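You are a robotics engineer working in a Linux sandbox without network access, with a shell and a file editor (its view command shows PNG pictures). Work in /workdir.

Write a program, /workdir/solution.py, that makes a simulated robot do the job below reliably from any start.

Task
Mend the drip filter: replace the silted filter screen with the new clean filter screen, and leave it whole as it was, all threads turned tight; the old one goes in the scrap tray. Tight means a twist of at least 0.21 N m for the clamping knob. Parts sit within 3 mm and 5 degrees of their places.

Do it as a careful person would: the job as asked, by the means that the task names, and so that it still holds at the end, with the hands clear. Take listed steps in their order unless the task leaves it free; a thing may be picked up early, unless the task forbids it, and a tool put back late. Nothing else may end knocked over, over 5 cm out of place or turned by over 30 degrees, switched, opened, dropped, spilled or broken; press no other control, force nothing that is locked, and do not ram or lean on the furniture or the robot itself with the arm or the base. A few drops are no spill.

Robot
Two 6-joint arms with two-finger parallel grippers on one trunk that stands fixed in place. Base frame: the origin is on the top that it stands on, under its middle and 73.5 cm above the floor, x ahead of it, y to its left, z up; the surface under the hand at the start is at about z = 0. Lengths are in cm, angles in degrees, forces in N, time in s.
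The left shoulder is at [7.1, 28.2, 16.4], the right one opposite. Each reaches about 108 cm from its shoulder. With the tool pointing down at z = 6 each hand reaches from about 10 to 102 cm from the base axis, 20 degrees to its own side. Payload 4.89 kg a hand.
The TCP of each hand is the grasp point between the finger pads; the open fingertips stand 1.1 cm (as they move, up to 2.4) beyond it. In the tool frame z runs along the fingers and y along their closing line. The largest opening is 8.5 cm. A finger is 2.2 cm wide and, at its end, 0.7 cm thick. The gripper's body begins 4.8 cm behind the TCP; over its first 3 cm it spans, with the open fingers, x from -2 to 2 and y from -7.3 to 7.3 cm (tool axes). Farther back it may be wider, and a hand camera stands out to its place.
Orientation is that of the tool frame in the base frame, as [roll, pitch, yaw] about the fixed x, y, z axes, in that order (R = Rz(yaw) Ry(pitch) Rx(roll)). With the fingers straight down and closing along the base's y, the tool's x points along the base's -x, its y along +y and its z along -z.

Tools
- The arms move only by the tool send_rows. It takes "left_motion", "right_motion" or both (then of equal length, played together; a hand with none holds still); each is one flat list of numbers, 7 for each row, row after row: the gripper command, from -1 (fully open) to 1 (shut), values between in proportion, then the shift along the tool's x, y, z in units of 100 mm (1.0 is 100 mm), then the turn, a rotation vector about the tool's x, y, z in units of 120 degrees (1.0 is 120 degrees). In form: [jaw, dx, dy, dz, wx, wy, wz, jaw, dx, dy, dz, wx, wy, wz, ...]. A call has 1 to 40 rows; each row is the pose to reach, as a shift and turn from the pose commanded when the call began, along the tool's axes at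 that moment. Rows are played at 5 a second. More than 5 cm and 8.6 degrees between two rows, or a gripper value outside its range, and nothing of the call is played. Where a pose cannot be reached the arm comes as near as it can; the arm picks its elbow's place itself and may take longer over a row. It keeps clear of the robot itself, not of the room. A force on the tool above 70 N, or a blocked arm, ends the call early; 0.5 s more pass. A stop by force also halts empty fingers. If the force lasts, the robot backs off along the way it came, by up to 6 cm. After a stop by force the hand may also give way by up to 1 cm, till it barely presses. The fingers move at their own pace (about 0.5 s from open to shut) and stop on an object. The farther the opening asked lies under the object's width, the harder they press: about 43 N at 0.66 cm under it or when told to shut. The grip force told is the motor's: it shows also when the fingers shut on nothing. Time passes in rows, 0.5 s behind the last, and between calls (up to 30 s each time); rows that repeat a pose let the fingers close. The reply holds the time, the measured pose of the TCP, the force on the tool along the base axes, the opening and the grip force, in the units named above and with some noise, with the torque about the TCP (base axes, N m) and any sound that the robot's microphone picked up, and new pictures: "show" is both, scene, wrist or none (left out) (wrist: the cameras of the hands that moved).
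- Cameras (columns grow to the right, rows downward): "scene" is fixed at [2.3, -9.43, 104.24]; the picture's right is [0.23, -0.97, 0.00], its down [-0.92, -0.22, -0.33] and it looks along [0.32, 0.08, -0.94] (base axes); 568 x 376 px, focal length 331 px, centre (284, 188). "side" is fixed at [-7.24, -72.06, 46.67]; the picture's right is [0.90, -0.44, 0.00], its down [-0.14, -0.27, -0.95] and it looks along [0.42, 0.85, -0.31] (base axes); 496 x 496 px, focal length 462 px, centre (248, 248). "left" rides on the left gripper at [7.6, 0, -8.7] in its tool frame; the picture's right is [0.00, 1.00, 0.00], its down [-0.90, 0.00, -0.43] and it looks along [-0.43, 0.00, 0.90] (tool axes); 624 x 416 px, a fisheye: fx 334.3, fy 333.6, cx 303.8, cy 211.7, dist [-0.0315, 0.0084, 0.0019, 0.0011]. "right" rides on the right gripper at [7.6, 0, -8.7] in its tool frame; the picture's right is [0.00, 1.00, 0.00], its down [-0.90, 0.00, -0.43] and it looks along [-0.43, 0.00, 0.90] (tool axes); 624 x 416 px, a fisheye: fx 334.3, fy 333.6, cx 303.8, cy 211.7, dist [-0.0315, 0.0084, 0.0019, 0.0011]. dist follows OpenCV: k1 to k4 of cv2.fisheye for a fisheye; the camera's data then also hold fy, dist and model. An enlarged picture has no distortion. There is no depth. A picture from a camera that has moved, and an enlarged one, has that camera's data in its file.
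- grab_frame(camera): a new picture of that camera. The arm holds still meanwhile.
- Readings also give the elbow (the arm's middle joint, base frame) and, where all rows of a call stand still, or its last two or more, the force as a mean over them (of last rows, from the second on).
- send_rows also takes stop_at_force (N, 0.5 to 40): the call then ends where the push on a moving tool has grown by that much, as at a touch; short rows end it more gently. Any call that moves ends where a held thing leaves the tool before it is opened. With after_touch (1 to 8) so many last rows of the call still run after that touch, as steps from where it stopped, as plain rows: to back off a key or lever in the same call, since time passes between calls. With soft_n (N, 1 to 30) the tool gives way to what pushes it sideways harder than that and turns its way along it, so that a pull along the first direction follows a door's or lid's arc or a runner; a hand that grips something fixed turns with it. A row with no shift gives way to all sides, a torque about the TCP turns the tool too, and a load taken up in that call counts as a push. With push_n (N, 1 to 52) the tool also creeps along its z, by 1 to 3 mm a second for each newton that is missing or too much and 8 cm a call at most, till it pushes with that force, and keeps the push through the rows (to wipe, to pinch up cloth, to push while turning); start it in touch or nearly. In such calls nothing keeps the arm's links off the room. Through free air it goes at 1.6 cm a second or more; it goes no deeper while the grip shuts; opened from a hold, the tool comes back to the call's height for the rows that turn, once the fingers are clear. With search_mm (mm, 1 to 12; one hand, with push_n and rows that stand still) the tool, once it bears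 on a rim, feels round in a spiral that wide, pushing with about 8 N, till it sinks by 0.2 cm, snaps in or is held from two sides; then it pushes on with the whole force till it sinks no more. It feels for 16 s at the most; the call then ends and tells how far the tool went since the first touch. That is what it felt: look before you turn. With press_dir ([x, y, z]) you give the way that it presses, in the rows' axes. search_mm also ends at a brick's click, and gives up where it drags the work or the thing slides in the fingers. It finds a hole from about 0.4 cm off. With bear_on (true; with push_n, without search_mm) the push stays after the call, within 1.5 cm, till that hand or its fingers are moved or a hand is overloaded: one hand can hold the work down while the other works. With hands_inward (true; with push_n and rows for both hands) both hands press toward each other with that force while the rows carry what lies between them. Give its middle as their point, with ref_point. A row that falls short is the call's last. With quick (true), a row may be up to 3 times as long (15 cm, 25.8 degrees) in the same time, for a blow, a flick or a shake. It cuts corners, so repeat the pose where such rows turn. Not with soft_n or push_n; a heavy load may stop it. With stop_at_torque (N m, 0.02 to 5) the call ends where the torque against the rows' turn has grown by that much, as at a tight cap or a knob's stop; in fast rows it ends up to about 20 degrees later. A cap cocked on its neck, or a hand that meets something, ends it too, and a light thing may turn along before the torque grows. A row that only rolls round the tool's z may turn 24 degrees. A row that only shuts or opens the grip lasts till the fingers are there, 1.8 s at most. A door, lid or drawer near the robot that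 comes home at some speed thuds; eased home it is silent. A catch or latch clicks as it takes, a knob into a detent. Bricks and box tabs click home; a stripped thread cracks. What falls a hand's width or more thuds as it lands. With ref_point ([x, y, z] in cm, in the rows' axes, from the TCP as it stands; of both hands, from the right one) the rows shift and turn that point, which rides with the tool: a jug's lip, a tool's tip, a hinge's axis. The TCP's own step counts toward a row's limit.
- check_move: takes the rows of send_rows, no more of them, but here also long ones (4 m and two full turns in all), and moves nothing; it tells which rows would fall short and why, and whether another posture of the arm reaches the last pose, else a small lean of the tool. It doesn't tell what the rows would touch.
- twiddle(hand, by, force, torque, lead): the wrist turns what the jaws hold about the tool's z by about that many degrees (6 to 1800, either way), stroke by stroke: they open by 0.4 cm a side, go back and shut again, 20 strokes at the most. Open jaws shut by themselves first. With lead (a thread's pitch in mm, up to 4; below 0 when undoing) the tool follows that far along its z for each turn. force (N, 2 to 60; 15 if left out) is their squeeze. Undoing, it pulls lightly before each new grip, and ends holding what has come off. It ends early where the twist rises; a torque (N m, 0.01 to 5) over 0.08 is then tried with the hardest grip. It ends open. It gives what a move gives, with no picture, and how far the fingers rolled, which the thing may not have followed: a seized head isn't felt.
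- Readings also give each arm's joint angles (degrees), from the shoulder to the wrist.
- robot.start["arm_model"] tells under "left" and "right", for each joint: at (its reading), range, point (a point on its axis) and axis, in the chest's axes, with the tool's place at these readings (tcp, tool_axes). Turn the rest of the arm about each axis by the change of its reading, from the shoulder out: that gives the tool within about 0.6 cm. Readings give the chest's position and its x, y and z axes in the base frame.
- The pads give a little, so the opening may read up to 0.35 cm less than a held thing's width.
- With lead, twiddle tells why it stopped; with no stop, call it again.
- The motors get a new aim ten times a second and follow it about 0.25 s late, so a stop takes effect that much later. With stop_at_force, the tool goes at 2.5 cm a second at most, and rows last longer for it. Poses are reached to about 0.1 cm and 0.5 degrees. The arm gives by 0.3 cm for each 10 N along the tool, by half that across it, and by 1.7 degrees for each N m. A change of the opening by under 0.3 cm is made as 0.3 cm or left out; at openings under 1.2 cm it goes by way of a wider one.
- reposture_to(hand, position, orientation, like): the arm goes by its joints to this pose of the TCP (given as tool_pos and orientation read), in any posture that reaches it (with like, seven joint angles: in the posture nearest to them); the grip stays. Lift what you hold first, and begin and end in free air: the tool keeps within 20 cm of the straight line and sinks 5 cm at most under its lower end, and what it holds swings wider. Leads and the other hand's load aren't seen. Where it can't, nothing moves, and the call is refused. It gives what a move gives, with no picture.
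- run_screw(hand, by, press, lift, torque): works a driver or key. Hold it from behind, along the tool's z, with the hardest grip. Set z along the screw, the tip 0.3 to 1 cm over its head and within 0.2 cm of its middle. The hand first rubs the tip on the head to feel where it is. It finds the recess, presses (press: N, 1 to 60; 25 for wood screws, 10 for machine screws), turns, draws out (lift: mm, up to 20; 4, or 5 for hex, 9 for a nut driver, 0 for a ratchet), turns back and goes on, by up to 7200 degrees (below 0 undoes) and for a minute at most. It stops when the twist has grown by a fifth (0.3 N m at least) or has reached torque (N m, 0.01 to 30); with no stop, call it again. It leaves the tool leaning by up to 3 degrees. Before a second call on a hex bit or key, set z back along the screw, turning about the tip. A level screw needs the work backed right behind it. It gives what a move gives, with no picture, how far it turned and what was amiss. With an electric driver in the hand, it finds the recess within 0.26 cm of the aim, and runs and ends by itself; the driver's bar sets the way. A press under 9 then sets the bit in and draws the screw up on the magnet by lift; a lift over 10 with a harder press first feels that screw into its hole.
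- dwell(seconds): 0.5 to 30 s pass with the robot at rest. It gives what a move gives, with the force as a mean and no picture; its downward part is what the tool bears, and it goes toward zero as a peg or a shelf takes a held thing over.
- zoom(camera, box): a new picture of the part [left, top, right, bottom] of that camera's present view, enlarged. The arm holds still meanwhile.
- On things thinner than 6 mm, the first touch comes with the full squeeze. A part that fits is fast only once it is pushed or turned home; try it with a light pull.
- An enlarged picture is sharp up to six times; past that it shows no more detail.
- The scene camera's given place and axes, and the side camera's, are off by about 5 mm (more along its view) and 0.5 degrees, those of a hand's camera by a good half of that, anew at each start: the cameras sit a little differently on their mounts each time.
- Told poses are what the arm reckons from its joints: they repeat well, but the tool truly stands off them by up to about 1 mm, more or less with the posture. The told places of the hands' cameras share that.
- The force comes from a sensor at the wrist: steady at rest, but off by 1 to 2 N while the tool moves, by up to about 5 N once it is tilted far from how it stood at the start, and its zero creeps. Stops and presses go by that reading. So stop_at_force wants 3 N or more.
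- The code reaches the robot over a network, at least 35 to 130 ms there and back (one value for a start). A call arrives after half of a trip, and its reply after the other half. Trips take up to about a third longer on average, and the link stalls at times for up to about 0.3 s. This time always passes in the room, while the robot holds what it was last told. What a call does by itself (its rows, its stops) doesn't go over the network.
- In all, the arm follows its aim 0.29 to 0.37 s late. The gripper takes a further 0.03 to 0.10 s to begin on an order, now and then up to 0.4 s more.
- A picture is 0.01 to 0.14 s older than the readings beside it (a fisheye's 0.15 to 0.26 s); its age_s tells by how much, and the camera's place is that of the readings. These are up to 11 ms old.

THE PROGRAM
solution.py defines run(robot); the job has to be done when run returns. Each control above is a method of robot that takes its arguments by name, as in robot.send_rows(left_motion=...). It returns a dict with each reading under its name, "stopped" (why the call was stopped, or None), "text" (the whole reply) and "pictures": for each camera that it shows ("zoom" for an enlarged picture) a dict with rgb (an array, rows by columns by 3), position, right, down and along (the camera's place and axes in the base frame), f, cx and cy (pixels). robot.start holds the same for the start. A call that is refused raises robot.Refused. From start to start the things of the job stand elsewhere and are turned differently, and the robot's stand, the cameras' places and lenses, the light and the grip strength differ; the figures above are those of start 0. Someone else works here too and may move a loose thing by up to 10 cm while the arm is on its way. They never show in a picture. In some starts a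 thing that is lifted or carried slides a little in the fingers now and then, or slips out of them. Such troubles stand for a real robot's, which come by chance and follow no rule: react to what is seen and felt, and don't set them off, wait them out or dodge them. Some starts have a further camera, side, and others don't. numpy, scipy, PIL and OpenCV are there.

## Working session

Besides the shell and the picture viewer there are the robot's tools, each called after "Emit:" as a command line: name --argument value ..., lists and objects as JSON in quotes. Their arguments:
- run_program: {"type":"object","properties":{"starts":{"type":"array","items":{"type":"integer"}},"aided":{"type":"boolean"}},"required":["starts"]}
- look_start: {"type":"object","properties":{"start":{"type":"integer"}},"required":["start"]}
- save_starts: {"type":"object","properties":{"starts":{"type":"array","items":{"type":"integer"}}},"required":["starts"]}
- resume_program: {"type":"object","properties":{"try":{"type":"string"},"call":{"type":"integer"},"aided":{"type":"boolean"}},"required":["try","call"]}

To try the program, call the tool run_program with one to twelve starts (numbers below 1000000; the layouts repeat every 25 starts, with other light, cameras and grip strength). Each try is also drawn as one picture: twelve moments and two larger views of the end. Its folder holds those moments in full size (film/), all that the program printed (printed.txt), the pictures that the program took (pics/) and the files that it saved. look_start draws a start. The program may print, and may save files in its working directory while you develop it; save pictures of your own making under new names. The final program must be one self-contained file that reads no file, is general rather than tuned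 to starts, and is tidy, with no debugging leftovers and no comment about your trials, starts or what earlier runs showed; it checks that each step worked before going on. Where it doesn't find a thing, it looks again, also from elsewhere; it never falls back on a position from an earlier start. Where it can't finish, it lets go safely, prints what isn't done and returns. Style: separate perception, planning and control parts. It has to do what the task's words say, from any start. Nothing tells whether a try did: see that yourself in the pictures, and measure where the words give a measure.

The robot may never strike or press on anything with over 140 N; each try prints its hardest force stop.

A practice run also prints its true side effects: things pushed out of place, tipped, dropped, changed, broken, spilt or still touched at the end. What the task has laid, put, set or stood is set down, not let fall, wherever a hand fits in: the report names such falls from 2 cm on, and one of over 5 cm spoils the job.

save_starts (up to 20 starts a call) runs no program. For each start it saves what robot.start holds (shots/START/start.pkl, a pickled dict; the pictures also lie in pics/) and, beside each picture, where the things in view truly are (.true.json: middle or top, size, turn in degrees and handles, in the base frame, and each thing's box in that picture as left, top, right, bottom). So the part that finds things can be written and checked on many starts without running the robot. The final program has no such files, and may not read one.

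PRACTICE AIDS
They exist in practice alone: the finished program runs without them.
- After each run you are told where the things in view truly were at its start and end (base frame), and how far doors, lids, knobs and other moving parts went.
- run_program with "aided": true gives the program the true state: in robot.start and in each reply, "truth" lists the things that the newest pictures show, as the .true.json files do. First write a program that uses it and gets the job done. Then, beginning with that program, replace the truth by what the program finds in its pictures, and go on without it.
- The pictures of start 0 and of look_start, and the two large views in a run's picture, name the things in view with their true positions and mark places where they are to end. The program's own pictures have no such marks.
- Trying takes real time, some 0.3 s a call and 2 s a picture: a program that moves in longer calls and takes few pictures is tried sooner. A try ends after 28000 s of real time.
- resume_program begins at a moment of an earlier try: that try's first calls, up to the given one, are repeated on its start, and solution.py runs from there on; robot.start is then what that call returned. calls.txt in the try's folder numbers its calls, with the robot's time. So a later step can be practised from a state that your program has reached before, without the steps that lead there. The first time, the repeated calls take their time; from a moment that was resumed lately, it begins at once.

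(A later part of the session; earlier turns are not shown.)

```bash
cd /workdir && cat src/30_things.py src/50_arm.py
```

```text
# ======================================================================================
# Perception: the things on the bench
# ======================================================================================

BENCH = ((4.0, 64.0), (-48.0, 66.0))  # where things are looked for: the ranges of x and y


def grid(xs, ys, z=0.0):
    return np.array([(x, y, z) for x in xs for y in ys], float)


def bench_grid(step):
    return grid(*(np.arange(low, high, step) for low, high in BENCH))


def white_balance(view):
    """The gain that gives the board, the commonest warm colour in the middle of the bench, its known look."""
    places = bench_grid(1.5)
    colours = sample(View(view.picture).balanced(), view.project(0.6 * places + 0.4 * places.mean(axis=0)))
    hue, saturation, _ = cv2.cvtColor(colours[None] / 255, cv2.COLOR_RGB2HSV)[0].T
    warm = colours[(hue > 20) & (hue < 60) & (saturation > 0.28)]
    return WOOD_RGB / np.median(warm, axis=0) if len(warm) > 200 else 1.0


def match_plan(view, plan, places, yaws):
    """Scores a plan of (colour, weight, points) at each place; returns the scores and best yaws."""
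    scores = [sum(weight * sample(view.colour(colour), view.project(places[:, None] + turned)).mean(axis=1)
                  for colour, weight, points in plan for turned in [points @ rotation(yaw * UP).T])
              for yaw in yaws]
    return np.max(scores, axis=0), np.asarray(yaws)[np.argmax(scores, axis=0)]


def find_plan(view, plan, least):
    """Where a thing stands that looks the same after half a turn; None if it is not in view."""
    places = bench_grid(1.25)
    scores, yaws = match_plan(view, plan, places, np.arange(0, 180, 12))
    for step, turn in ((0.7, 2.0), (0.2, 0.6)):
        best = scores.argmax()
        places = places[best] + shift_grid([1, 0, 0], [0, 1, 0], 10 * step, step)
        scores, yaws = match_plan(view, plan, places, yaws[best] + turn * np.arange(-7, 8))
    if scores.max() < least:
        return None
    near_best = scores > scores.max() - 0.01
    return Pose(places[near_best].mean(axis=0), rotation(yaws[near_best].mean() * UP))


def frame_of(half, z):
    """Points round a rectangle."""
    steps = np.linspace(-1, 1, 7)
    return np.concatenate([grid(steps * half[0], (-half[1], half[1]), z), grid((-half[0], half[0]), steps * half[1], z)])


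def mirrored(values):
    return [sign * value for value in values for sign in (-1, 1)]


BOARD_PLAN = (
    ("wood", 1.0, np.concatenate([frame_of(BOARD_HALF - inset, BOARD_TOP) for inset in (0.3, 1.0, 3.0)])),
    ("wood", -1.0, np.concatenate([frame_of(BOARD_HALF + outset, BOARD_TOP) for outset in (0.3, 1.0, 3.0)])),
)
HEAD_PLAN = (
    ("blue", 0.4, grid(mirrored([COLLAR_PLACE - 0.6, COLLAR_PLACE, COLLAR_PLACE + 0.6]), (-1.1, 0, 1.1), PIPE_HEIGHT + 0.6)),
    ("pale", 0.6, grid(np.linspace(-9.8, 9.8, 9), mirrored([3.8, 4.9]), PLATE_TOP)),
    ("pale", -0.5, frame_of(PLATE_HALF + 0.9, BOARD_TOP)),
)
TRAY_PLAN = (
    ("red", 1.0, frame_of(TRAY_HALF - 0.6, TRAY_RIM)),
    ("red", -0.6, frame_of(TRAY_HALF + 0.7, TRAY_RIM)),
)


def find_leaflet(view, board_end):
    """The middle of the foot of the pale leaflet that stands behind the board."""
    xs, ys = np.arange(board_end, board_end + 16, 0.5), np.arange(*BENCH[1], 0.5)
    pale = sample(view.colour("pale"), view.project(grid(xs, ys).reshape(len(xs), len(ys), 3)))
    span = int(LEAFLET_WIDTH / 0.5)
    first = np.convolve(pale.sum(axis=0), np.ones(span), "valid").argmax()
    rows = pale[:, first:first + span].mean(axis=1) > 0.35
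    return np.array([xs[rows.argmax()] - 0.5, ys[first] + LEAFLET_WIDTH / 2, 0]) if rows.any() else None


def find_wall(view, board_end):
    """The y at which the green table top ends at the wall, to the left of the board."""
    xs, ys = np.arange(20.0, 56.0), np.arange(board_end, board_end + 30, 0.5)
    green = sample(view.colour("green"), view.project(grid(xs, ys).reshape(len(xs), len(ys), 3)))
    return ys[green.mean(axis=0) > 0.4].max(initial=board_end + 6)


def spins(shape, step=12):
    return range(0, 60, step) if shape.lobes else (0,)


def spun(shape, pose):
    return [Pose(pose.p, pose.R @ rotation(spin * UP)) for spin in spins(shape)]


def fit_near(view, shape, pose, reach, rise=0.0, tilt=0.0, others=()):
    """The shape within `reach` of a pose, on the level; `rise` and `tilt` are its other play."""
    step = max(0.06, min(4.0 / view.scale_at(shape.middle(pose)), 0.3), reach / 20)
    shifts = shift_grid([1, 0, 0], [0, 1, 0], reach, step)
    freedom = (0.5, 0.5, rise, tilt, tilt, 10 * bool(shape.lobes))
    return best_fit(view, shape, spun(shape, pose), shifts, freedom, others)


def fit_held(view, shape, tool, expected):
    """A part in the fingers, which may have slid along the pads or swung between them."""
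    shifts = shift_grid(tool.R[:, 0], tool.R[:, 2], 1.6, 0.1)
    shifts = np.concatenate([shifts + side * tool.R[:, 1] for side in (-0.1, 0, 0.1)])
    freedom = (0.3, 0.3, 0.3, 4, 4, 10 * bool(shape.lobes))
    holds, fits = [expected], [refine([view], shape, expected, freedom, reaches=(6, 4, 3))]
    if shape.is_long and angle_between(expected.axis, -tool.axis) < UPRIGHT:
        hanging = expected.shifted(2.2 * tool.axis)
        holds += [hanging.turned(rotation(rock * tool.R[:, 0]), shape.top(hanging)) for rock in (0, -7, 7, -14, 14)]
    for hold in holds:
        guesses = [guess.turned(rotation(swing * tool.R[:, 1]), tool.p)
                   for guess in spun(shape, hold) for swing in (0, -5, 5, -11, 11, -18, 18)]
        fits.append(best_fit(view, shape, guesses, shifts, freedom, tries=4))
        if fits[-1].score > 0.62:
            break

    def merit(fit):
        moved = max(np.linalg.norm(fit.pose.p - expected.p), np.linalg.norm(shape.top(fit.pose) - shape.top(expected)))
        return fit.score - 0.06 * min(moved, 1.5)

    return max(fits, key=merit)


def all_axes():
    """Directions all round, closest together where they are level."""
    return [UP, -UP] + [np.cos(np.radians(tilt)) * UP + np.sin(np.radians(tilt)) * heading(yaw)
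                        for tilt, step in ((15, 60), (40, 30), (68, 20), (90, 10), (112, 20), (140, 30), (165, 60))
                        for yaw in range(0, 360, step)]


def fit_anyhow(views, shape, middle, reach, others=()):
    """The shape in any posture near a point, from several views."""
    size = np.hypot(shape.height, 2 * shape.radius)
    coarse = [view.shrunk(min(1.0, 90 / size / view.scale_at(middle))) for view in views]
    first, step = coarse[0], 2.0 / coarse[0].scale_at(middle)

    def slid(views, pose, shifts):
        merits = sum(agreement(view, shape, pose, shifts, others, 2.0) + 0.4 * colour_share(view, shape, pose, shifts)
                     for view in views)
        return merits.max(), pose.shifted(shifts[merits.argmax()])

    across = shift_grid(*rotation_onto(UP, unit(middle - first.pose.p))[:, :2].T, reach, step)
    guesses = [shape.posed(middle, axis, spin) for axis in all_axes() for spin in spins(shape, 20)]
    poses = best_of([slid([first], guess, across) for guess in guesses], 40)
    depths = np.arange(-4, 4, step)[:, None]
    poses = best_of([slid(coarse, pose, depths * unit(shape.middle(pose) - first.pose.p)) for pose in poses], 10)
    freedom = (1, 1, 1, 20, 20, 15 * bool(shape.lobes))
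    fits = [refine(coarse, shape, pose, freedom, others, (8, 6, 4, 3)) for pose in poses]
    poses = best_of([(fit.evidence, fit.pose) for fit in fits], 3)
    poses += [shape.flipped(pose) for pose in poses[:2]]
    return max((refine(views, shape, pose, freedom, others, (14, 10, 6, 4, 3)) for pose in poses),
               key=lambda fit: fit.evidence if fit.count else -np.inf)


def solve_mount(sightings, first_guess):
    """The camera's error on its mount, and the knob's top, from (view, pixel) sightings of it."""
    def unpack(x):
        return Pose(x[:3], rotation(x[3:6])), at_height(x[6:], KNOB.seat + KNOB.height)

    def misfit(x):
        mount, top = unpack(x)
        gaps = [(view.project(top, view.told @ mount) - pixel) / view.scale_at(top) for view, pixel in sightings]
        return np.concatenate([np.ravel(gaps) / 0.012, x[:3] / 0.3, x[3:6] / 0.35])

    result = least_squares(misfit, np.concatenate([np.zeros(6), first_guess[:2]]))
    return *unpack(result.x), 0.012 * float(np.sqrt(np.mean(result.fun[:-6] ** 2)))


def sightings(view, shape, places, lying=False):
    """The likeliest poses of the part resting at any of the places, as far as a wide picture tells."""
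    angles = np.linspace(0, 2 * np.pi, 6, endpoint=False)
    ends = np.concatenate([shape.ring(0.6 * shape.radius, h, angles) for h in (0.6, shape.height - 0.3)])
    body = np.concatenate([shape.ring(0.6 * shape.radius, share * shape.height, angles) for share in (0.35, 0.65)])
    postures = [(Pose(np.zeros(3)), [0], shape.ring(shape.radius + 1.2, shape.height, angles))]
    if lying:
        around = frame_of((shape.height / 2 + 1.2, shape.radius + 1.2), shape.radius)
        postures.append((shape.posed(shape.radius * UP, heading(0)), np.arange(0, 180, 12), around))
    found = []
    for posture, yaws, around in postures:
        inside = posture.apply(np.concatenate([ends, body]))
        plan = ((shape.colour, 1.0, posture.apply(ends)), (shape.colour, -0.7, around),
                *((name, -0.5, inside) for name in ("wood", "green", "red")))
        scores, turns = match_plan(view, plan, places, yaws)
        for i in peaks(places, scores, 16, 2.5, 0.0):
            pose = Pose(places[i], rotation(turns[i] * UP)) @ posture
            fit = fit_near(view, shape, pose, 1.6, tilt=6.0 * (pose.tilt > UPRIGHT))
            found.append((fit.pose, fit.score * (0.3 + colour_share(view, shape, fit.pose)[0]), scores[i]))
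    if not found:
        return []
    poses, likeness, contrast = zip(*found)
    merits = np.where(np.greater(likeness, 0.22), np.add(likeness, 0.5 * np.array(contrast)), 0)
    return [poses[i] for i in peaks(np.array([shape.middle(pose) for pose in poses]), merits, 2, 2.0, 0.0)]


class Eye:
    """A hand's camera, with what has been learnt of its mount and its colours."""

    def __init__(self, robot, arm):
        self.robot, self.arm = robot, arm
        self.lens = View(robot.start["pictures"][arm.side])
        self.in_tool = arm.pose.inverse() @ self.lens.told
        self.mount, self.gain = None, 1.0

    def _view(self, reply, name):
        """The reply's picture, with the camera's place reckoned from the tool's reading."""
        picture = reply["pictures"][name]
        place = self.arm.pose.p - camera_pose(picture).R @ self.in_tool.inverse().p
        return View({**picture, "position": place}, self.mount, self.gain)

    def wide(self):
        return self._view(self.robot.grab_frame(camera=self.arm.side), self.arm.side)

    def close_up(self, points, margin):
        """An enlarged picture of the points, with a margin in cm round them."""
        camera = self.arm.pose @ self.in_tool
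        pixels = self.lens.project(points, camera)
        margin *= self.lens.focal[0] / np.linalg.norm(points - camera.p, axis=1).min()
        half = int(np.clip(np.ptp(pixels, axis=0).max() / 2 + margin, 52, self.lens.size.min() / 2))
        u, v = np.clip((pixels.min(axis=0) + pixels.max(axis=0)) / 2, half, self.lens.size - half).astype(int).tolist()
        return self._view(self.robot.zoom(camera=self.arm.side, box=[u - half, v - half, u + half, v + half]), "zoom")


# ======================================================================================
# Control: one arm
# ======================================================================================

ROW_SHIFT, ROW_TURN, ROW_ROLL, MOST_ROWS = 4.0, 8.0, 22.0, 40
WIDEST = 8.5


class Arm:
    """Moves a hand through poses in the base frame and keeps its latest readings."""

    def __init__(self, robot, side):
        self.robot, self.side = robot, side
        self.linkage = Linkage(robot.start, side)
        self._read(robot.start)
        self.aim = self.pose
        self.opening = self.width

    def _read(self, reply):
        def reading(name):
            return np.array(reply[f"{self.side}_{name}"], float)

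        R = Rotation.from_euler("xyz", reading("orientation"), degrees=True).as_matrix()
        self.pose = Pose(reading("tool_pos"), R)
        self.joints = reading("joint angles")
        self.width = float(reading("gripper_width"))
        self.force, self.moment = reading("contact_force"), reading("moment")

    def _order(self, control, **arguments):
        """Works one of the robot's controls; returns why it stopped, if it did."""
        try:
            reply = control(**arguments)
        except self.robot.Refused as refusal:
            raise Trouble(f"the robot refused: {refusal}") from refusal
        self._read(reply)
        return reply["stopped"]

    def _play(self, steps, goal, **options):
        """Plays rows of (shift, turn) in the tool's axes; returns why they stopped, if they did."""
        jaw = 1 - 2 * self.opening / WIDEST
        rows = [float(x) for shift, turn in steps for x in (np.clip(jaw, -1, 1), *shift / 10, *turn / 120)]
        stopped = self._order(self.robot.send_rows, **{f"{self.side}_motion": rows}, **options)
        self.aim = self.pose if stopped or "push_n" in options else goal
        if stopped and "left the tool" in stopped:
            raise Slipped("the part slipped out of the fingers")
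        return stopped

    def _trim_aim(self):
        """In free air, a lasting gap between aim and pose means that the aim has drifted."""
        gap = self.pose.p - self.aim.p
        turn = rotation_vector(self.pose.R @ self.aim.R.T)
        self.aim = Pose(self.pose.p - np.clip(gap, -0.04, 0.04), rotation(-np.clip(turn, -0.15, 0.15)) @ self.pose.R)

    def _line(self, goal, pace, rest, **options):
        shift = self.aim.R.T @ (goal.p - self.aim.p)
        turn = rotation_vector(self.aim.R.T @ goal.R)
        count = int(max(np.linalg.norm(shift) / pace, np.linalg.norm(turn) / ROW_TURN)) + 1
        if count + rest > MOST_ROWS:
            halfway = self.aim.toward(goal, 0.5)
            return self._line(halfway, pace, 0, **options) or self._line(goal, pace, rest, **options)
        shares = [min(k / count, 1) for k in range(1, count + rest + 1)]
        return self._play([(shift * s, turn * s) for s in shares], goal, **options)

    def move(self, goal, pace=ROW_SHIFT, rest=1):
        """Goes straight to a pose through free air."""
        stopped = self._line(goal, pace, rest)
        if not stopped and not self.is_at(goal, 0.3):
            stopped = self._line(goal, pace, 3)
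        self._trim_aim()
        if stopped:
            raise OutOfReach(goal, stopped)
        self._expect(goal)

    def _expect(self, goal):
        if not self.is_at(goal, 0.6):
            self._trim_aim()
            raise OutOfReach(goal)

    def settle(self, goal, pace=ROW_SHIFT):
        """Like move, but as exactly as the arm allows."""
        self.move(goal, pace, rest=2)
        for _ in range(2):
            if not self.is_at(goal, 0.07):
                self.move(goal, pace, rest=2)

    def raise_to(self, z):
        if self.aim.p[2] < z - 0.3:
            self.move(Pose(at_height(self.aim.p, z), self.aim.R), pace=3.0)

    def is_at(self, goal, slack):
        return np.linalg.norm(self.pose.p - goal.p) < slack and self.pose.turn_to(goal) < 6 * slack

    def feel(self, goal, force=4.0, pace=0.4):
        """Goes slowly toward a pose; returns whether a touch ended that early."""
        touched = self._line(goal, pace, 1, stop_at_force=force)
        if not touched:
            self._expect(goal)
        return bool(touched)

    def drag(self, shift, force):
        """Moves on the level while it presses straight down."""
        self._line(self.aim.shifted(shift), 0.3, 0, push_n=force, press_dir=(self.aim.R.T @ -UP).tolist())

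    def roll(self, degrees, to=None, pace=ROW_ROLL, **options):
        """Turns the hand about its own axis, clockwise seen from behind, on its way to a point."""
        to = self.aim.p if to is None else to
        shift = self.aim.R.T @ (to - self.aim.p)
        count = int(abs(degrees) / pace) + 1
        steps = [(shift * k / count, degrees * UP * k / count) for k in range(1, count + 1)]
        return self._play(steps, Pose(to, self.aim.R @ rotation(degrees * UP)), **options)

    def follow(self, poses):
        steps = [self.aim.inverse() @ pose for pose in poses]
        if self._play([(step.p, rotation_vector(step.R)) for step in steps], poses[-1]):
            raise Trouble("the hand was stopped")

    def stand(self, rows=2, **options):
        return self._play([(np.zeros(3), np.zeros(3))] * rows, self.aim, **options)

    def open(self, width):
        self.opening = min(width, WIDEST)
        self.stand(1)

    def shut(self):
        self.opening = 0.0
        self.stand(2)

    def can_reach(self, goal):
        """Asks the robot whether it would get straight to a pose without meeting itself."""
        step = self.aim.inverse() @ goal
        row = [float(x) for x in (0, *step.p / 10, *rotation_vector(step.R) / 120)]
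        return "fall short" not in self.robot.check_move(**{f"{self.side}_motion": row})["text"]

    def wind_wrist(self, angle):
        """Rolls the hand until its last joint reads this angle."""
        if self.roll(self.joints[6] - angle):
            raise Trouble("the wrist was stopped")

    def twist_to(self, torque, degrees):
        """Turns what is between the fingers clockwise, stroke by stroke; returns whether it took that torque."""
        stopped = self._order(self.robot.twiddle, hand=self.side, by=degrees, force=30, torque=torque, lead=10 * PITCH)
        self.aim, self.opening = self.pose, self.width
        return "torque asked" in (stopped or "")


class Pilot:
    """Takes the working hand, and what it holds, from place to place over the top of things."""

    def __init__(self, arm, planner):
        self.arm, self.planner = arm, planner
        self.load = None  # the held part
        self.hold = None  # its pose in the tool's frame

    @property
    def load_pose(self):
        return self.arm.pose @ self.hold

    @property
    def holds_from_above(self):
        return angle_between(self.hold.axis, -UP) < 20

    @property
    def holds_firmly(self):
        return self.holds_from_above and self.hold.p[2] < self.load.grip + 1.6

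    def safe_z(self, R):
        """The TCP height at which the hand and its load clear everything, even if a long load slides."""
        middles, radii = hand_spheres(self.arm.width)
        lowest = ((middles @ R.T)[:, 2] - radii).min()
        if self.load:
            lowest = min(lowest, (self.hold.apply(self.load.outline()) @ R.T)[:, 2].min() - 1.8 * self.load.is_long)
        return SAFE_HEIGHT - lowest

    def rise(self):
        self.arm.raise_to(self.safe_z(self.arm.aim.R))

    def travel(self, goal):
        arm = self.arm
        if level_distance(arm.aim.p, goal.p) > 0.3 or not arm.is_at(Pose(arm.pose.p, goal.R), 0.3):
            self.rise()
            high = Pose(at_height(goal.p, max(goal.p[2], self.safe_z(goal.R))), goal.R)
            for pose in self.planner.path(arm.aim, arm.joints, high):
                arm.move(Pose(at_height(pose.p, max(pose.p[2], self.safe_z(pose.R))), pose.R), rest=0)
        if arm.aim.p[2] - goal.p[2] > 3 and not arm.can_reach(goal):
            raise OutOfReach(goal)
        arm.settle(goal, pace=3.0)

    def hover(self, goal):
        self.travel(Pose(at_height(goal.p, self.safe_z(goal.R)), goal.R))

    def look_at(self, target, offset=(0, 0), z=0.0, part=None):
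        """Goes to a safe height over a point, with the TCP so far ahead of it and beside it."""
        z = max(z, self.safe_z(pointing_down()))
        self.travel(self.planner.viewpoint(target, z, offset, self.arm.width, part))
```

```bash
cd /workdir && cat src/40_plan.py
```

```text
# ======================================================================================
# Planning: the arm's kinematics, the bench's solids, grasps and free places
# ======================================================================================


FINGER_REACH = 2.3  # how far the fingertips stand beyond the TCP
SAFE_HEIGHT = 20.0  # what is above this passes over everything on the board
EASY_REACH = 66.0   # how far from the shoulder the plumb hand works at ease
PLUMB_REACH = 26.0  # how near to the arm's foot it still gets down to the board
CAMERA_PLACE = np.array([7.6, 0.0, -8.7])
YAWS = sorted(range(-165, 181, 15), key=abs)


def pointing_down(yaw=0.0, lean=0.0):
    """A tool orientation. At yaw 0 the camera is on the robot's side; a lean lifts it."""
    return rotation(yaw * UP) @ rotation([0, lean, 0]) @ np.diag([-1.0, 1.0, -1.0])


def yaw_and_swing(R):
    """Splits a tool orientation into a yaw and the turn that then takes its axis off the plumb."""
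    swing = rotation_onto(-UP, R[:, 2])
    return heading_of(-(swing.T @ R)[:, 0]), rotation_vector(swing)


class Linkage:
    """An arm's joints and links."""

    def __init__(self, start, side):
        model = start["arm_model"][side]
        chest = Pose(np.array(start["chest position"], float), np.array(start["chest axes"], float).T)
        self.at, self.range = np.array(model["at"], float), np.array(model["range"], float)
        self.points, self.axes = chest.apply(model["point"]), np.array(model["axis"], float) @ chest.R.T
        tool_axes = Rotation.from_matrix(np.array(model["tool_axes"], float).T).as_matrix()
        self.tool = chest @ Pose(np.array(model["tcp"], float), tool_axes)

    def forward(self, joints):
        """The tool's pose, and each joint's point and axis."""
        moved, points, axes = Pose(np.zeros(3)), [], []
        turns = rotation(self.axes * (joints - self.at)[:, None])
        for point, axis, turn in zip(self.points, self.axes, turns):
            points.append(moved.apply(point))
            axes.append(moved.R @ axis)
            moved = moved @ Pose(point - turn @ point, turn)
        return moved @ self.tool, np.array(points), np.array(axes)

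    def solve(self, goal, near):
        """Joint angles for a tool pose, in the posture of `near`; None if there are none."""
        joints = np.array(near, float)
        for _ in range(40):
            tool, points, axes = self.forward(joints)
            error = np.concatenate([goal.p - tool.p, 0.5 * rotation_vector(goal.R @ tool.R.T)])
            if np.linalg.norm(error) < 0.05:
                joints[6] = (joints[6] + 180) % 360 - 180
                room = np.minimum(joints - self.range[:, 0], self.range[:, 1] - joints)
                return joints if np.delete(room, 2).min() > 4 else None
            jacobian = np.concatenate([np.radians(np.cross(axes, tool.p - points)), 0.5 * axes], axis=1)
            step = jacobian @ np.linalg.solve(jacobian.T @ jacobian + 1e-3 * np.eye(6), error)
            joints += step / max(1, np.abs(step).max() / 15)
        return None

    def is_folded(self, joints):
        """Whether the arm is drawn in so far that it may meet itself; a low or leaning hand needs more room."""
        tool, points, _ = self.forward(joints)
        least = 16.0 if tool.tilt < 160 else 9.5 if tool.p[2] < 13 else 0.0
        return joints[3] > 157.5 or level_distance(points[4], points[0]) < least

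    def spheres(self, joints):
        """The arm from its shoulder to its wrist, as middles and radii."""
        _, points, axes = self.forward(joints)
        outward = unit(np.dot(points[1] - points[0], axes[1]) * axes[1])
        elbow = points[3] + outward * np.dot(points[1] - points[3], outward)
        bones = ((points[1], elbow, 8.0), (points[3], points[4], 5.5), (points[4], points[5], 5.5))
        middles = np.concatenate([np.linspace(a, b, 6) for a, b, _ in bones])
        return middles, np.repeat([radius for *_, radius in bones], 6)


def hand_spheres(opening):
    """The hand in its own frame, as middles and radii that include the room each needs."""
    pad, knuckle = opening / 2 + 0.35, 3.2 + opening / 4
    spheres = [(x, y, z, 0.45) for x in (-0.75, 0.75) for y in (-pad, pad) for z in (FINGER_REACH - 0.35, 0.5, -0.9)]
    spheres += [(0, y, -2.0, 1.4) for y in (-pad - 0.7, pad + 0.7)]
    spheres += [(0, y, -3.9, 1.7) for y in (-pad - 1.4, pad + 1.4)]
    spheres += [(0, y, -6.8, 2.3) for y in np.linspace(-knuckle, knuckle, 5)]
    spheres += [(0, 0, z, 4.5) for z in (-11, -15)] + [(0, 0, z, 5.5) for z in (-19.5, -24.5)]
    spheres += [(8.2, 0, -9.9, 2.8), (5.0, 0, -11.5, 2.5)]
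    spheres = np.array(spheres)
    return spheres[:, :3], spheres[:, 3]


def shutting_hand(opening):
    """The spheres of the hand, open and shut on a part."""
    return map(np.concatenate, zip(hand_spheres(opening), hand_spheres(opening - 1.6)))


def past_fingers(tool, opening, points):
    """Those of the points that the hand's camera sees past the fingers."""
    middles, radii = hand_spheres(opening)
    fingers = middles[:, 2] > CAMERA_PLACE[2]
    rays = unit(tool.inverse().apply(points) - CAMERA_PLACE)
    misses = np.linalg.norm(np.cross(rays[:, None], middles[fingers] - CAMERA_PLACE), axis=-1) - radii[fingers]
    return points[misses.min(axis=1) > 0.5]


@dataclass
class Solid:
    """A box, or a cylinder about its z, given by its middle and its half sizes."""
    pose: Pose
    half: tuple
    round: bool = False

    @classmethod
    def standing(cls, pose, half, top, round=False):
        return cls(Pose(at_height(pose.p, top - 20), pose.R), (*half, 20), round)

    @classmethod
    def ball(cls, middle, radius):
        return cls(Pose(middle), (radius, radius, radius), True)

    @classmethod
    def of(cls, shape, pose):
        return cls(Pose(shape.middle(pose), pose.R), (shape.radius, shape.radius, shape.height / 2), True)

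    @property
    def top(self):
        return self.pose.p[2] + self.half[2]

    def distance(self, points):
        local = np.abs(self.pose.inverse().apply(points))
        beyond = local - self.half
        if self.round:
            beyond = np.stack([np.hypot(local[..., 0], local[..., 1]) - self.half[0], beyond[..., 2]], axis=-1)
        return np.linalg.norm(np.maximum(beyond, 0), axis=-1) + np.minimum(beyond.max(axis=-1), 0)


ROBOT_SOLIDS = (Solid.standing(Pose(np.array([1.0, 0, 0])), (7, 7), 14, True),
                Solid(Pose(np.array([-3.0, 0, 40])), (4, 4, 40), True),
                *(Solid.standing(Pose(np.array([6.0, y, 0])), (10, 10), 10, True) for y in (-42, 42)))


class Bench:
    """What is known of where things are."""

    def __init__(self):
        self.board = self.wall = self.head = self.tray = None
        self.fixtures = list(ROBOT_SOLIDS)
        self.stack = [SILTED, CONE, HOUSING, KNOB]  # the parts in their places on the rod
        self.loose = {}                             # the poses of other parts, as last seen

    def seat(self, part):
        return Pose(at_height(self.head.p, part.seat))

    def pose_of(self, part):
        return self.seat(part) if part in self.stack else self.loose.get(part)

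    def forget(self, part):
        self.loose.pop(part, None)
        if part in self.stack:
            self.stack.remove(part)

    def add_leaflet(self, foot):
        lean, half_width = rotation([0, 28, 0]), LEAFLET_WIDTH / 2 + 2
        self.fixtures += [Solid(Pose(foot + lean @ [8, 0, 15], lean), (8, half_width, 16)),
                          Solid.standing(Pose(foot + [17, 0, 0]), (15, half_width), 3)]

    def add_wall(self, y):
        self.wall = Solid(Pose(np.array([0, y + 20, 0])), (200, 20, 200))
        self.fixtures.append(self.wall)

    def surroundings(self, part):
        """The round things that may hide some of a part."""
        return [(other, self.seat(other)) for other in (CUP, ROD, *self.stack) if other is not part]

    def is_round_rod(self, part, pose):
        inside = pose.inverse().apply(at_height(self.head.p, min(ROD_TIP, pose.p[2] + 1.0)))
        return np.hypot(*inside[:2]) < part.radius and pose.tilt < UPRIGHT and ROD.seat - 1 < pose.p[2] < ROD_TIP + 0.3

    def floors(self):
        return [Solid.standing(Pose(np.zeros(3)), (200, 200), 0),
                Solid.standing(self.board, BOARD_HALF, BOARD_TOP),
                Solid.standing(self.head, PLATE_HALF, PLATE_TOP),
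                Solid.standing(self.tray, TRAY_HALF, TRAY_FLOOR)]

    def on_ground(self, places, within=0.0):
        """The places, set on the highest floor that is under them or within some distance."""
        places = np.array(places, float)
        places[..., 2] = 0
        tops = [floor.top * (floor.distance(places - UP) < within) for floor in self.floors()]
        places[..., 2] = np.max(tops, axis=0)
        return places

    def furniture(self):
        """The solids that are no parts."""
        pipes = self.head @ Pose(PIPE_HEIGHT * UP, rotation([0, 90, 0]))
        solids = [*self.fixtures, Solid(pipes, (COLLAR_RADIUS, COLLAR_RADIUS, PIPE_REACH), True),
                  Solid.standing(self.head, (5.5, 2.4), PIPE_HEIGHT),
                  Solid.standing(self.head, (CUP.radius, CUP.radius), CUP.seat + CUP.height, True)]
        for side in (*np.diag(TRAY_HALF - 0.2), *-np.diag(TRAY_HALF - 0.2)):
            solids.append(Solid.standing(self.tray @ Pose(at_height(side, 0)), TRAY_HALF - np.abs(side), TRAY_RIM))
        return solids

    def obstacles(self, without=None):
        solids, pose = self.furniture(), self.pose_of(without)
        if pose is None or not self.is_round_rod(without, pose):
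            solids += [Solid.of(part, self.seat(part)) for part in (ROD, *self.stack)]
        return solids + [Solid.of(part, pose) for part, pose in self.loose.items() if part is not without]

    def open_ground(self):
        """Places where a part may have come to rest."""
        places = self.on_ground(bench_grid(0.8))
        return places[(gap(self.furniture(), places + 2.8 * UP) > 0) & (gap(self.floors()[1:], places) < 11)]


def gap(solids, middles, radii=0.0):
    """For each of the spheres, the free room round it."""
    return np.min([solid.distance(middles) for solid in solids], axis=0) - radii


def opening_for(part):
    return 2 * part.radius * (1 + part.lobes) + 1.4


def is_between_pads(tool, point):
    across, aside, along = tool.inverse().apply(point)
    return abs(across) < 0.85 and abs(aside) < 0.4 and along < FINGER_REACH - 0.3


def lean_for(hold):
    """The hand's lean that stands a held part upright, or else, if that is too much, lays it level."""
    lean = float(np.degrees(np.arctan2(hold.axis[0], -hold.axis[2])))
    return lean - 90 * np.sign(lean) if abs(lean) > 78 else lean


def resting_on(point, part, hold, R):
    """The tool pose, of about the orientation R, at which the held part rests on a point."""
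    if angle_between(R @ hold.axis, UP) < 45:
        R = rotation_onto(R @ hold.axis, UP) @ R
    lowest = (hold.apply(part.outline()) @ R.T)[:, 2].min()
    return Pose(point - at_height(R @ part.middle(hold), lowest), R)


def is_in_tray(part, pose, tray):
    outline = tray.inverse().apply(pose.apply(part.outline()))
    return np.all(np.abs(outline[:, :2]) < TRAY_HALF + 0.3) and outline[:, 2].min() < TRAY_FLOOR + 0.6


class Planner:
    """Chooses poses for the working arm."""

    def __init__(self, bench, arm):
        self.bench, self.linkage, self.posture = bench, arm.linkage, arm.joints
        self.refused = []  # poses that the arm turned out not to reach
        self.shunned = []  # places where a part could not be set down

    def joints_at(self, tool):
        return self.linkage.solve(tool, self.posture)

    def room(self, tool, opening, without=None):
        """How near the arm and the hand, as it shuts, come to any obstacle; below 0 where the pose will not do."""
        if any(level_distance(tool.p, pose.p) < 6 and tool.turn_to(pose) < 40 for pose in self.refused):
            return -np.inf
        obstacles = self.bench.obstacles(without)
        middles, radii = shutting_hand(opening)
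        room = gap(obstacles, tool.apply(middles), radii).min()
        if room < 0:
            return room
        postures = self.joints_at(tool), self.joints_at(Pose(at_height(tool.p, SAFE_HEIGHT + 8), tool.R))
        if any(joints is None or self.linkage.is_folded(joints) for joints in postures):
            return -np.inf
        middles, radii = self.linkage.spheres(postures[0])
        return min(room, gap(obstacles[len(ROBOT_SOLIDS):] + self.bench.floors(), middles, radii).min(),
                   gap(ROBOT_SOLIDS, middles[-6:], radii[-6:]).min())

    def roomiest(self, tools, opening, without=None, enough=1.5):
        """The first of the tool poses with enough room, else the one with the most."""
        best, most = None, 0.0
        for tool in tools:
            room = self.room(tool, opening, without)
            if room > most:
                best, most = tool, room
            if room > enough:
                break
        if best is None:
            raise NoRoom("there is no room for the hand")
        return best

    def over_floor(self, tool, opening):
        """The tool pose, raised as far as the hand needs to clear what is under it."""
        middles, radii = shutting_hand(opening)
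        middles = tool.apply(middles)
        heights = (middles - self.bench.on_ground(middles, radii + 0.15))[:, 2] - radii
        return tool.shifted(max(0.0, 0.12 - heights.min()) * UP)

    def grasps_from_above(self, part, pose):
        lean = rotation_onto(UP, pose.axis) if pose.tilt > 2 else np.eye(3)
        for yaw in YAWS:
            yield self.over_floor(Pose(pose.apply(part.grip * UP), lean @ pointing_down(yaw)), opening_for(part))

    def leaning_grasp(self, part, point, R):
        return self.over_floor(Pose(point - (0.8 if part.is_long else 1.4) * R[:, 2], R), opening_for(part))

    def grasps_to_fetch(self, part, pose):
        """Leaning grasps on a standing part that is too near something for a plumb hand."""
        for lean, yaw in itertools.product((28, -28, 45), YAWS):
            yield self.leaning_grasp(part, pose.apply(part.pinch * UP), pointing_down(yaw, lean))

    def grasps_to_turn(self, part, pose):
        """Leaning grasps on a fallen part, from which the hand can give it a quarter turn toward upright."""
        upside_down, opening = pose.tilt > 110, opening_for(part)
        turn = pose.tilt - 90 * upside_down
        pinch = pose.apply((part.height - part.pinch if upside_down and part.is_long else part.pinch) * UP)
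        sides = YAWS if pose.tilt > 172 else [heading_of(pose.axis)]
        for share, camera_up, side in itertools.product((0.5, 0.4, 0.6, 0.3, 0.7), (1, -1), sides):
            tool = self.leaning_grasp(part, pinch, pointing_down(side + 90 - 90 * camera_up, camera_up * share * turn))
            hold = tool.inverse() @ pose
            turned = resting_on(at_height(self.bench.board.p, PLATE_TOP), part, hold, pointing_down(0, lean_for(hold)))
            drop = self.over_floor(turned, opening).p[2] - turned.p[2]
            if is_between_pads(tool, pinch) and drop < (0.2 if part.is_long else 1.4):
                yield tool

    def grasps_to_shift(self, part, pose):
        """Grasps across a fallen part, good only for taking it to a place with more room."""
        shares = (0.5, 0.3, 0.7, 0.15, 0.85) if part.is_long else (0.5,)
        for roll, lean, share, turn in itertools.product((0, 25, -25), (0, 25, -25), shares, (0, 180)):
            R = pointing_down(heading_of(pose.axis) + turn, lean) @ rotation([roll, 0, 0])
            tool = self.over_floor(Pose(pose.apply(share * part.height * UP) - 0.8 * R[:, 2], R), opening_for(part))
            if is_between_pads(tool, pose.apply(share * part.height * UP)):
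                yield tool

    def grasp(self, part, pose, cramped=True):
        """A grasp to work with; failing that, and if `cramped` allows it, one to take the part elsewhere."""
        def best(grasps, enough=1.5):
            deep = (tool for tool in grasps(part, pose) if not stands or tool.p[2] < pose.p[2] + part.grip + 0.5)
            return self.roomiest(deep, opening_for(part), part, enough)

        stands = pose.tilt < UPRIGHT
        try:
            return best(self.grasps_from_above) if stands else best(self.grasps_to_turn, enough=0.6)
        except NoRoom:
            if not cramped:
                raise
            return best(self.grasps_to_fetch if stands else self.grasps_to_shift)

    def drag(self, part, pose):
        """A pose of the shut hand on top of a part, and the shift that slides the part to more room."""
        bench, outline = self.bench, pose.apply(part.outline())
        foot = Solid.standing(Pose(self.linkage.points[0]), (PLUMB_REACH, PLUMB_REACH), SAFE_HEIGHT, True)
        steps = [floor for floor in bench.floors() if floor.top > outline[:, 2].min() + 0.3]
        solids = bench.obstacles(part) + steps

        def merit(shift):
            room = [gap(solids, outline + share * shift).min() for share in (0.15, 0.5, 1)]
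            return (np.minimum(room, 4) @ [4, 2, 1] + 3 * min(foot.distance(outline + shift).min(), 0)
                    - 0.2 * level_distance(pose.p + shift, bench.board.p))

        shift = max((4.5 * heading(way) for way in YAWS), key=merit)
        top = at_height(part.middle(pose), outline[:, 2].max())
        tools = (Pose(top - pointing_down(yaw, lean) @ [-np.sign(lean), 0, FINGER_REACH], pointing_down(yaw, lean))
                 for lean, yaw in itertools.product((0, 25, -25, 45), YAWS))
        return self.roomiest((tool for tool in tools if self.room(tool.shifted(shift), 1.6, part) > 0), 1.6, part), shift

    def set_down(self, part, hold, place):
        """The tool pose at which the held part, or else a fingertip, just rests on a place."""
        tools = (resting_on(place, part, hold, pointing_down(yaw, lean_for(hold))) for yaw in YAWS)
        return self.roomiest((self.over_floor(tool, opening_for(part)) for tool in tools), opening_for(part), part)

    def sees(self, tool, target, part):
        """Whether the line from the hand's camera to a target passes the arm and the obstacles."""
        joints = self.joints_at(tool)
        if joints is None:
            return False
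        sight = np.linspace(tool.apply(CAMERA_PLACE), target, 10)[1:-2]
        shoulder = [Solid.ball(middle, radius) for middle, radius in zip(*self.linkage.spheres(joints))][:3]
        return gap(self.bench.obstacles(part) + shoulder, sight).min() > 0.5

    def viewpoint(self, target, z, offset, opening, part=None):
        """A plumb hand at a height, its TCP ahead of and beside the target by `offset`, seen from its camera."""
        tools = [Pose(at_height(target, z) + rotation(yaw * UP) @ at_height(offset, 0), pointing_down(yaw)) for yaw in YAWS]
        clear = (tool for tool in tools if self.sees(tool, target, part))
        return self.roomiest(itertools.chain(clear, tools), opening, part)

    def free_places(self, part, hold):
        """Places on the board to set the held part down and take it again; the roomy and near ones first."""
        bench = self.bench
        places = bench.board.apply(grid(*(np.arange(5 - half, half - 5, 2.0) for half in BOARD_HALF), BOARD_TOP))
        obstacles = bench.obstacles(part) + bench.floors()[2:] + [Solid.ball(place, 2.0) for place in self.shunned]
        from_foot = np.linalg.norm((places - self.linkage.points[0])[:, :2], axis=1)
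        room = np.min([gap(obstacles, places), gap(obstacles, places + 9 * UP) - 2, gap(ROBOT_SOLIDS, places) - 6,
                       from_foot - 21, bench.wall.distance(places) - 16], axis=0)
        merit = np.minimum(room, 10) - 0.1 * np.linalg.norm(places - bench.head.p, axis=1)
        for cramped, place in itertools.product((False, True), places[peaks(places, merit + 100 * (room > 3), 12, 5.0, 50)]):
            try:
                self.grasp(part, self.set_down(part, hold, place) @ hold, cramped)
            except Trouble:
                continue
            yield place

    def place_in_tray(self):
        """The tray's middle, or a place on its near side where the middle is a long stretch for the arm."""
        way = at_height(self.linkage.points[1] - self.bench.tray.p, 0)
        return at_height(self.bench.tray.p + unit(way) * np.clip(np.linalg.norm(way) - EASY_REACH, 0, 2.5), TRAY_FLOOR)

    def path(self, start, joints, goal):
        """Poses between two high ones that keep the wrist within its range and the hand off the robot."""
        end = self.joints_at(goal)
        if end is None:
            raise OutOfReach(goal)
        (yaw, swing), (last_yaw, last_swing) = yaw_and_swing(start.R), yaw_and_swing(goal.R)
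        wrist_turn = (end[6] - end[0]) - (joints[6] - joints[0])
        turn = wrist_turn + (last_yaw - yaw - wrist_turn + 180) % 360 - 180
        near_robot = min(start.p[0], goal.p[0]) < 18 and level_distance(start.p, goal.p) > 8
        count = max(int(abs(turn) / 80) + 1, 2 * near_robot)
        poses = []
        for share in np.arange(1, count) / count:
            point = start.p + share * (goal.p - start.p)
            point[0] = max(point[0], 24.0) if near_robot else point[0]
            R = rotation(swing + share * (last_swing - swing)) @ pointing_down(yaw + share * turn)
            poses.append(Pose(point, R))
        return poses + [goal]
```

```bash
cd /workdir && cat src/60_scout.py src/80_run.py
```

```text
# ======================================================================================
# Control: going to look
# ======================================================================================

OVERVIEWS = ((40, 6, 52), (28, -10, 50), (30, 28, 50), (46, 34, 50))
CALIBRATION_POSES = (((0, 0, 30), 0), ((7.6, 0, 28), 0), ((7.6, 0, 22.5), 0), ((0, 6, 24), 0), ((0, -6, 24), 0),
                     ((0, 0, 22.5), -90), ((0, 0, 22.5), 90), ((0, 0, 22.5), 0))
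SIDE_LOOKS = ((-2, 0), (5, 9), (5, -9), (6, 0))
STRAIGHT_DOWN = CAMERA_PLACE[:2]  # the offset that puts the camera right over what it looks at


def is_convincing(fit, in_full_view=True):
    """A part that is seen from the side, or past the fingers, shows its edges less well."""
    return fit.score > (0.55 if in_full_view else 0.4)


class Scout:
    """Takes the hand's camera where it can see, and keeps the bench's record up to date."""

    def __init__(self, eye, pilot, bench):
        self.eye, self.pilot, self.arm, self.bench = eye, pilot, pilot.arm, bench

    # ---- the things that stay

    def overviews(self, places=OVERVIEWS):
        """Wide pictures straight down on the bench, from one place after another."""
        R = pointing_down(lean=25.5)
        for place in places:
            tool = Pose(np.array(place, float) - R @ CAMERA_PLACE, R)
            if self.pilot.planner.joints_at(tool) is not None:
                self.pilot.travel(tool)
                yield self.eye.wide()

    def ground_in_sight(self):
        return past_fingers(self.arm.pose, self.arm.width, self.bench.open_ground())

    def note_board(self, view):
        """Sets the camera's colours by the board, and notes it and what stands round it; returns whether it showed."""
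        bench = self.bench
        view.gain = self.eye.gain = white_balance(view)
        bench.board = find_plan(view, BOARD_PLAN, 0.3)
        if bench.board:
            far_end, left_end = bench.board.p[:2] + np.abs(bench.board.R[:2, :2]) @ BOARD_HALF
            bench.add_wall(find_wall(view, left_end))
            if (leaflet := find_leaflet(view, far_end - 1)) is not None:
                bench.add_leaflet(leaflet)
        return bool(bench.board)

    def survey(self):
        bench = self.bench
        for view in self.overviews():
            if not (bench.board or self.note_board(view)):
                continue
            bench.head = bench.head or find_plan(view, HEAD_PLAN, 0.6)
            bench.tray = bench.tray or find_plan(view, TRAY_PLAN, 0.8)
            if bench.head and bench.tray:
                for pose in sightings(view, CLEAN, self.ground_in_sight())[:1]:
                    bench.loose[CLEAN] = pose
                return
        raise Trouble("the board, the filter or the scrap tray was not found")

    def find_head(self):
        for view in self.overviews():
            if head := find_plan(view, HEAD_PLAN, 0.6):
                self.bench.head = head
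                return
        raise Trouble("the filter was not found")

    def follow_head(self, view):
        """Notes where the filter stands, if a wide picture shows that it has been shifted."""
        head = find_plan(view, HEAD_PLAN, 0.6)
        if head and level_distance(head.p, self.bench.head.p) > 1.0:
            self.bench.head = head

    def find_tray(self):
        self.pilot.look_at(self.bench.tray.p, (5, 0), z=30.0)
        for view in itertools.chain([self.eye.wide()], self.overviews()):
            if tray := find_plan(view, TRAY_PLAN, 0.8):
                self.bench.tray = tray
                return
        raise Trouble("the scrap tray was not found")

    def note_rod(self, point):
        self.bench.head = Pose(at_height(point, 0), self.bench.head.R)

    def find_rod(self):
        """Measures the rod's place from straight above it."""
        for attempt in range(3):
            if attempt:
                self.find_head()
            seat = self.bench.seat(ROD)
            self.pilot.look_at(ROD.top(seat), STRAIGHT_DOWN)
            fit = fit_near(self.eye.close_up(ROD.top(seat)[None], 1.9), ROD, seat, 1.3)
            if fit.score > 0.65:
                return self.note_rod(fit.pose.p)
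        raise Trouble("the rod was not found")

    def calibrate(self):
        """Learns how the camera sits on the hand by looking at the clamping knob from all round."""
        knob, seen = self.bench.seat(KNOB), []
        for offset, yaw in CALIBRATION_POSES:
            self.pilot.travel(Pose(at_height(knob.p, 0) + offset, pointing_down(yaw)))
            view = self.eye.close_up(knob.apply(KNOB.outline()), 1.2)
            fit = fit_near(view, KNOB, knob, 1.6)
            if fit.score < 0.3:
                break
            bore = refine([view], KNOB_BORE, fit.pose, (0.2, 0.2, 0, 0, 0, 0), reaches=(6, 4, 3))
            seen.append((view, view.project(KNOB.top(bore.pose))))
            self.eye.mount, top, error = solve_mount(seen, knob.p)
            knob = Pose(at_height(top, KNOB.seat))
            if len(seen) == len(CALIBRATION_POSES) and error < 0.03:
                return self.note_rod(top)
        self.eye.mount = None
        self.find_head()
        raise Trouble("the views of the clamping knob do not agree")

    def is_bare_board(self, place, radius):
        self.pilot.look_at(place, STRAIGHT_DOWN)
        view, points = self.eye.wide(), place + shift_grid([1, 0, 0], [0, 1, 0], radius, 0.5)
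        load = cv2.convexHull(view.project(self.pilot.load_pose.apply(self.pilot.load.outline())).astype(np.float32))
        pixels = view.project(points)
        hidden = np.array([cv2.pointPolygonTest(load, tuple(pixel), True) > -4 for pixel in pixels])
        return np.maximum(sample(view.colour("wood"), pixels), hidden).mean() > 0.9

    # ---- the parts

    def confirm(self, part, pose, reach, between_fingers=False):
        """The part's pose, if a close-up from here shows it near the given one; else None."""
        view = self.eye.close_up(pose.apply(part.outline()), reach)
        fit = fit_near(view, part, pose, reach, 0.3, 2.0, self.bench.surroundings(part))
        return fit.pose if is_convincing(fit, pose.tilt < UPRIGHT and not between_fingers) else None

    def look_for(self, part, pose):
        self.pilot.look_at(part.middle(pose), part=part)
        return self.confirm(part, pose, 1.8)

    def examine(self, part, middle):
        """The part's pose, in whatever posture, if views from three sides show it near a point; else None."""
        views = []
        for offset in SIDE_LOOKS:
            if len(views) < 3:
                with contextlib.suppress(Trouble):
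                    self.pilot.look_at(middle, offset, part=part)
                    views.append(self.eye.close_up(middle[None], part.height / 2 + 3.5))
        if len(views) < 2:
            return None
        fit = fit_anyhow(views, part, middle, 1.8, self.bench.surroundings(part))
        if fit.score < 0.5 or max(colour_share(view, part, fit.pose)[0] for view in views) < 0.35:
            return None
        return part.flipped(fit.pose) if part is SILTED and fit.pose.tilt > 90 else fit.pose

    def search(self, part):
        """Looks for a part on the bench and on the rod: first under the hand, then all over."""
        bench, tried = self.bench, []
        here = np.clip(self.arm.pose.p + [4, 0, 0], [28, -14, 42], [44, 40, 42])
        self.arm.open(WIDEST)
        for view in self.overviews((here, *OVERVIEWS)):
            self.follow_head(view)
            poses = sightings(view, part, self.ground_in_sight(), lying=True)
            if colour_share(view, part, bench.seat(part))[0] > 0.25:
                poses.insert(0, bench.seat(part))
            for middle in map(part.middle, poses):
                if sum(np.linalg.norm(middle - other) < 1.5 for other in tried) < 2:
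                    tried.append(middle)
                    if pose := self.examine(part, middle):
                        return pose
        raise Trouble(f"the {part.name} was not found")

    def find_part(self, part):
        """The part's pose; the hand is left at a safe height over it."""
        bench = self.bench
        known = bench.pose_of(part)
        bench.loose.pop(part, None)
        pose = known and self.look_for(part, known)
        if not pose and part in bench.stack:
            self.find_head()
            pose = self.look_for(part, bench.seat(part))
        if not pose:
            bench.forget(part)
            pose = self.search(part)
        if part in bench.stack:
            self.note_rod(pose.p)
        else:
            bench.loose[part] = pose
        return pose

    def check_hold(self):
        """Measures how the held part sits in the fingers; returns whether the picture showed that."""
        part, tool, expected = self.pilot.load, self.arm.pose, self.pilot.load_pose
        if self.arm.width < part.radius:
            raise Slipped(f"the {part.name} is no longer in the fingers")
        fit = fit_held(self.eye.close_up(expected.apply(part.outline()), 0.9), part, tool, expected)
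        if seen := is_convincing(fit, self.pilot.holds_from_above):
            self.pilot.hold = tool.inverse() @ fit.pose
        return seen


# ======================================================================================
# The job
# ======================================================================================

ATTEMPTS = 10
SPARE_ARM_PATH = (((45, -45, 52), -25), ((32, -70, 58), -65), ((19.3, -78, 62), -90))
REST_POSE = Pose(np.array([42.0, 30.0, 38.0]), pointing_down())


class Job:
    def __init__(self, robot):
        self.bench = Bench()
        self.arm, self.spare_arm = Arm(robot, "left"), Arm(robot, "right")
        self.pilot = Pilot(self.arm, Planner(self.bench, self.arm))
        self.scout = Scout(Eye(robot, self.arm), self.pilot, self.bench)
        self.fitter = Fitter(self.scout)

    def steps(self):
        fitter = self.fitter
        return [("clear the other arm away", self.make_room),
                ("find the things", self.scout.survey),
                ("calibrate the camera", self.scout.calibrate),
                ("take off the clamping knob", lambda: self.bring(KNOB, fitter.park)),
                ("take off the housing", lambda: self.bring(HOUSING, fitter.park)),
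                ("take off the pressure cone", lambda: self.bring(CONE, fitter.park)),
                ("put the silted screen in the scrap tray", lambda: self.bring(SILTED, fitter.scrap)),
                ("fit the clean screen", lambda: self.bring(CLEAN, fitter.put_on_rod)),
                ("fit the pressure cone", lambda: self.bring(CONE, fitter.put_on_rod)),
                ("fit the housing", lambda: self.bring(HOUSING, fitter.put_on_rod)),
                ("screw the clamping knob tight", fitter.screw_on),
                ("see that the silted screen is still in the tray", self.check_scrap)]

    def make_room(self):
        """Swings the arm that is not needed out to its own side."""
        spare = self.spare_arm
        spare.raise_to(45.0)
        for point, yaw in SPARE_ARM_PATH:
            spare.move(Pose(np.array(point, float), pointing_down(yaw)), rest=0)
        self.bench.fixtures += [Solid.ball(*sphere) for sphere in zip(*spare.linkage.spheres(spare.joints))][:2]
        self.arm.raise_to(40.0)

    def bring(self, part, deliver):
        self.fitter.take(part)
        deliver()

    def check_scrap(self):
        if self.pilot.load or not self.fitter.is_scrapped():
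            self.bring(SILTED, self.fitter.scrap)

    def attempt(self, name, step):
        """Tries a step until it has worked; returns whether it has."""
        for _ in range(ATTEMPTS):
            try:
                step()
                return True
            except Trouble as trouble:
                print(f"While trying to {name}: {trouble}.")
                self.recover(trouble)
        return False

    def recover(self, trouble):
        if isinstance(trouble, OutOfReach):
            self.pilot.planner.refused.append(trouble.pose)
        if isinstance(trouble, NoRoom):
            self.pilot.planner.refused.clear()
        for _ in range(3):
            try:
                return self.fitter.recover(isinstance(trouble, Slipped))
            except Trouble as further_trouble:
                trouble = further_trouble

    def withdraw(self):
        """Sets down what is still held, and takes the hand clear."""
        if self.pilot.load:
            self.fitter.park()
        self.pilot.travel(REST_POSE)

    def do(self):
        steps = self.steps()
        while steps and self.attempt(*steps[0]):
            print(f"Done: {steps.pop(0)[0]}.")
        if not self.attempt("take the hand clear", self.withdraw):
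            steps.append(("take the hand clear", self.withdraw))
        print("Not done: " + "; ".join(name for name, _ in steps) if steps else "The filter is mended.")


def run(robot):
    Job(robot).do()
```

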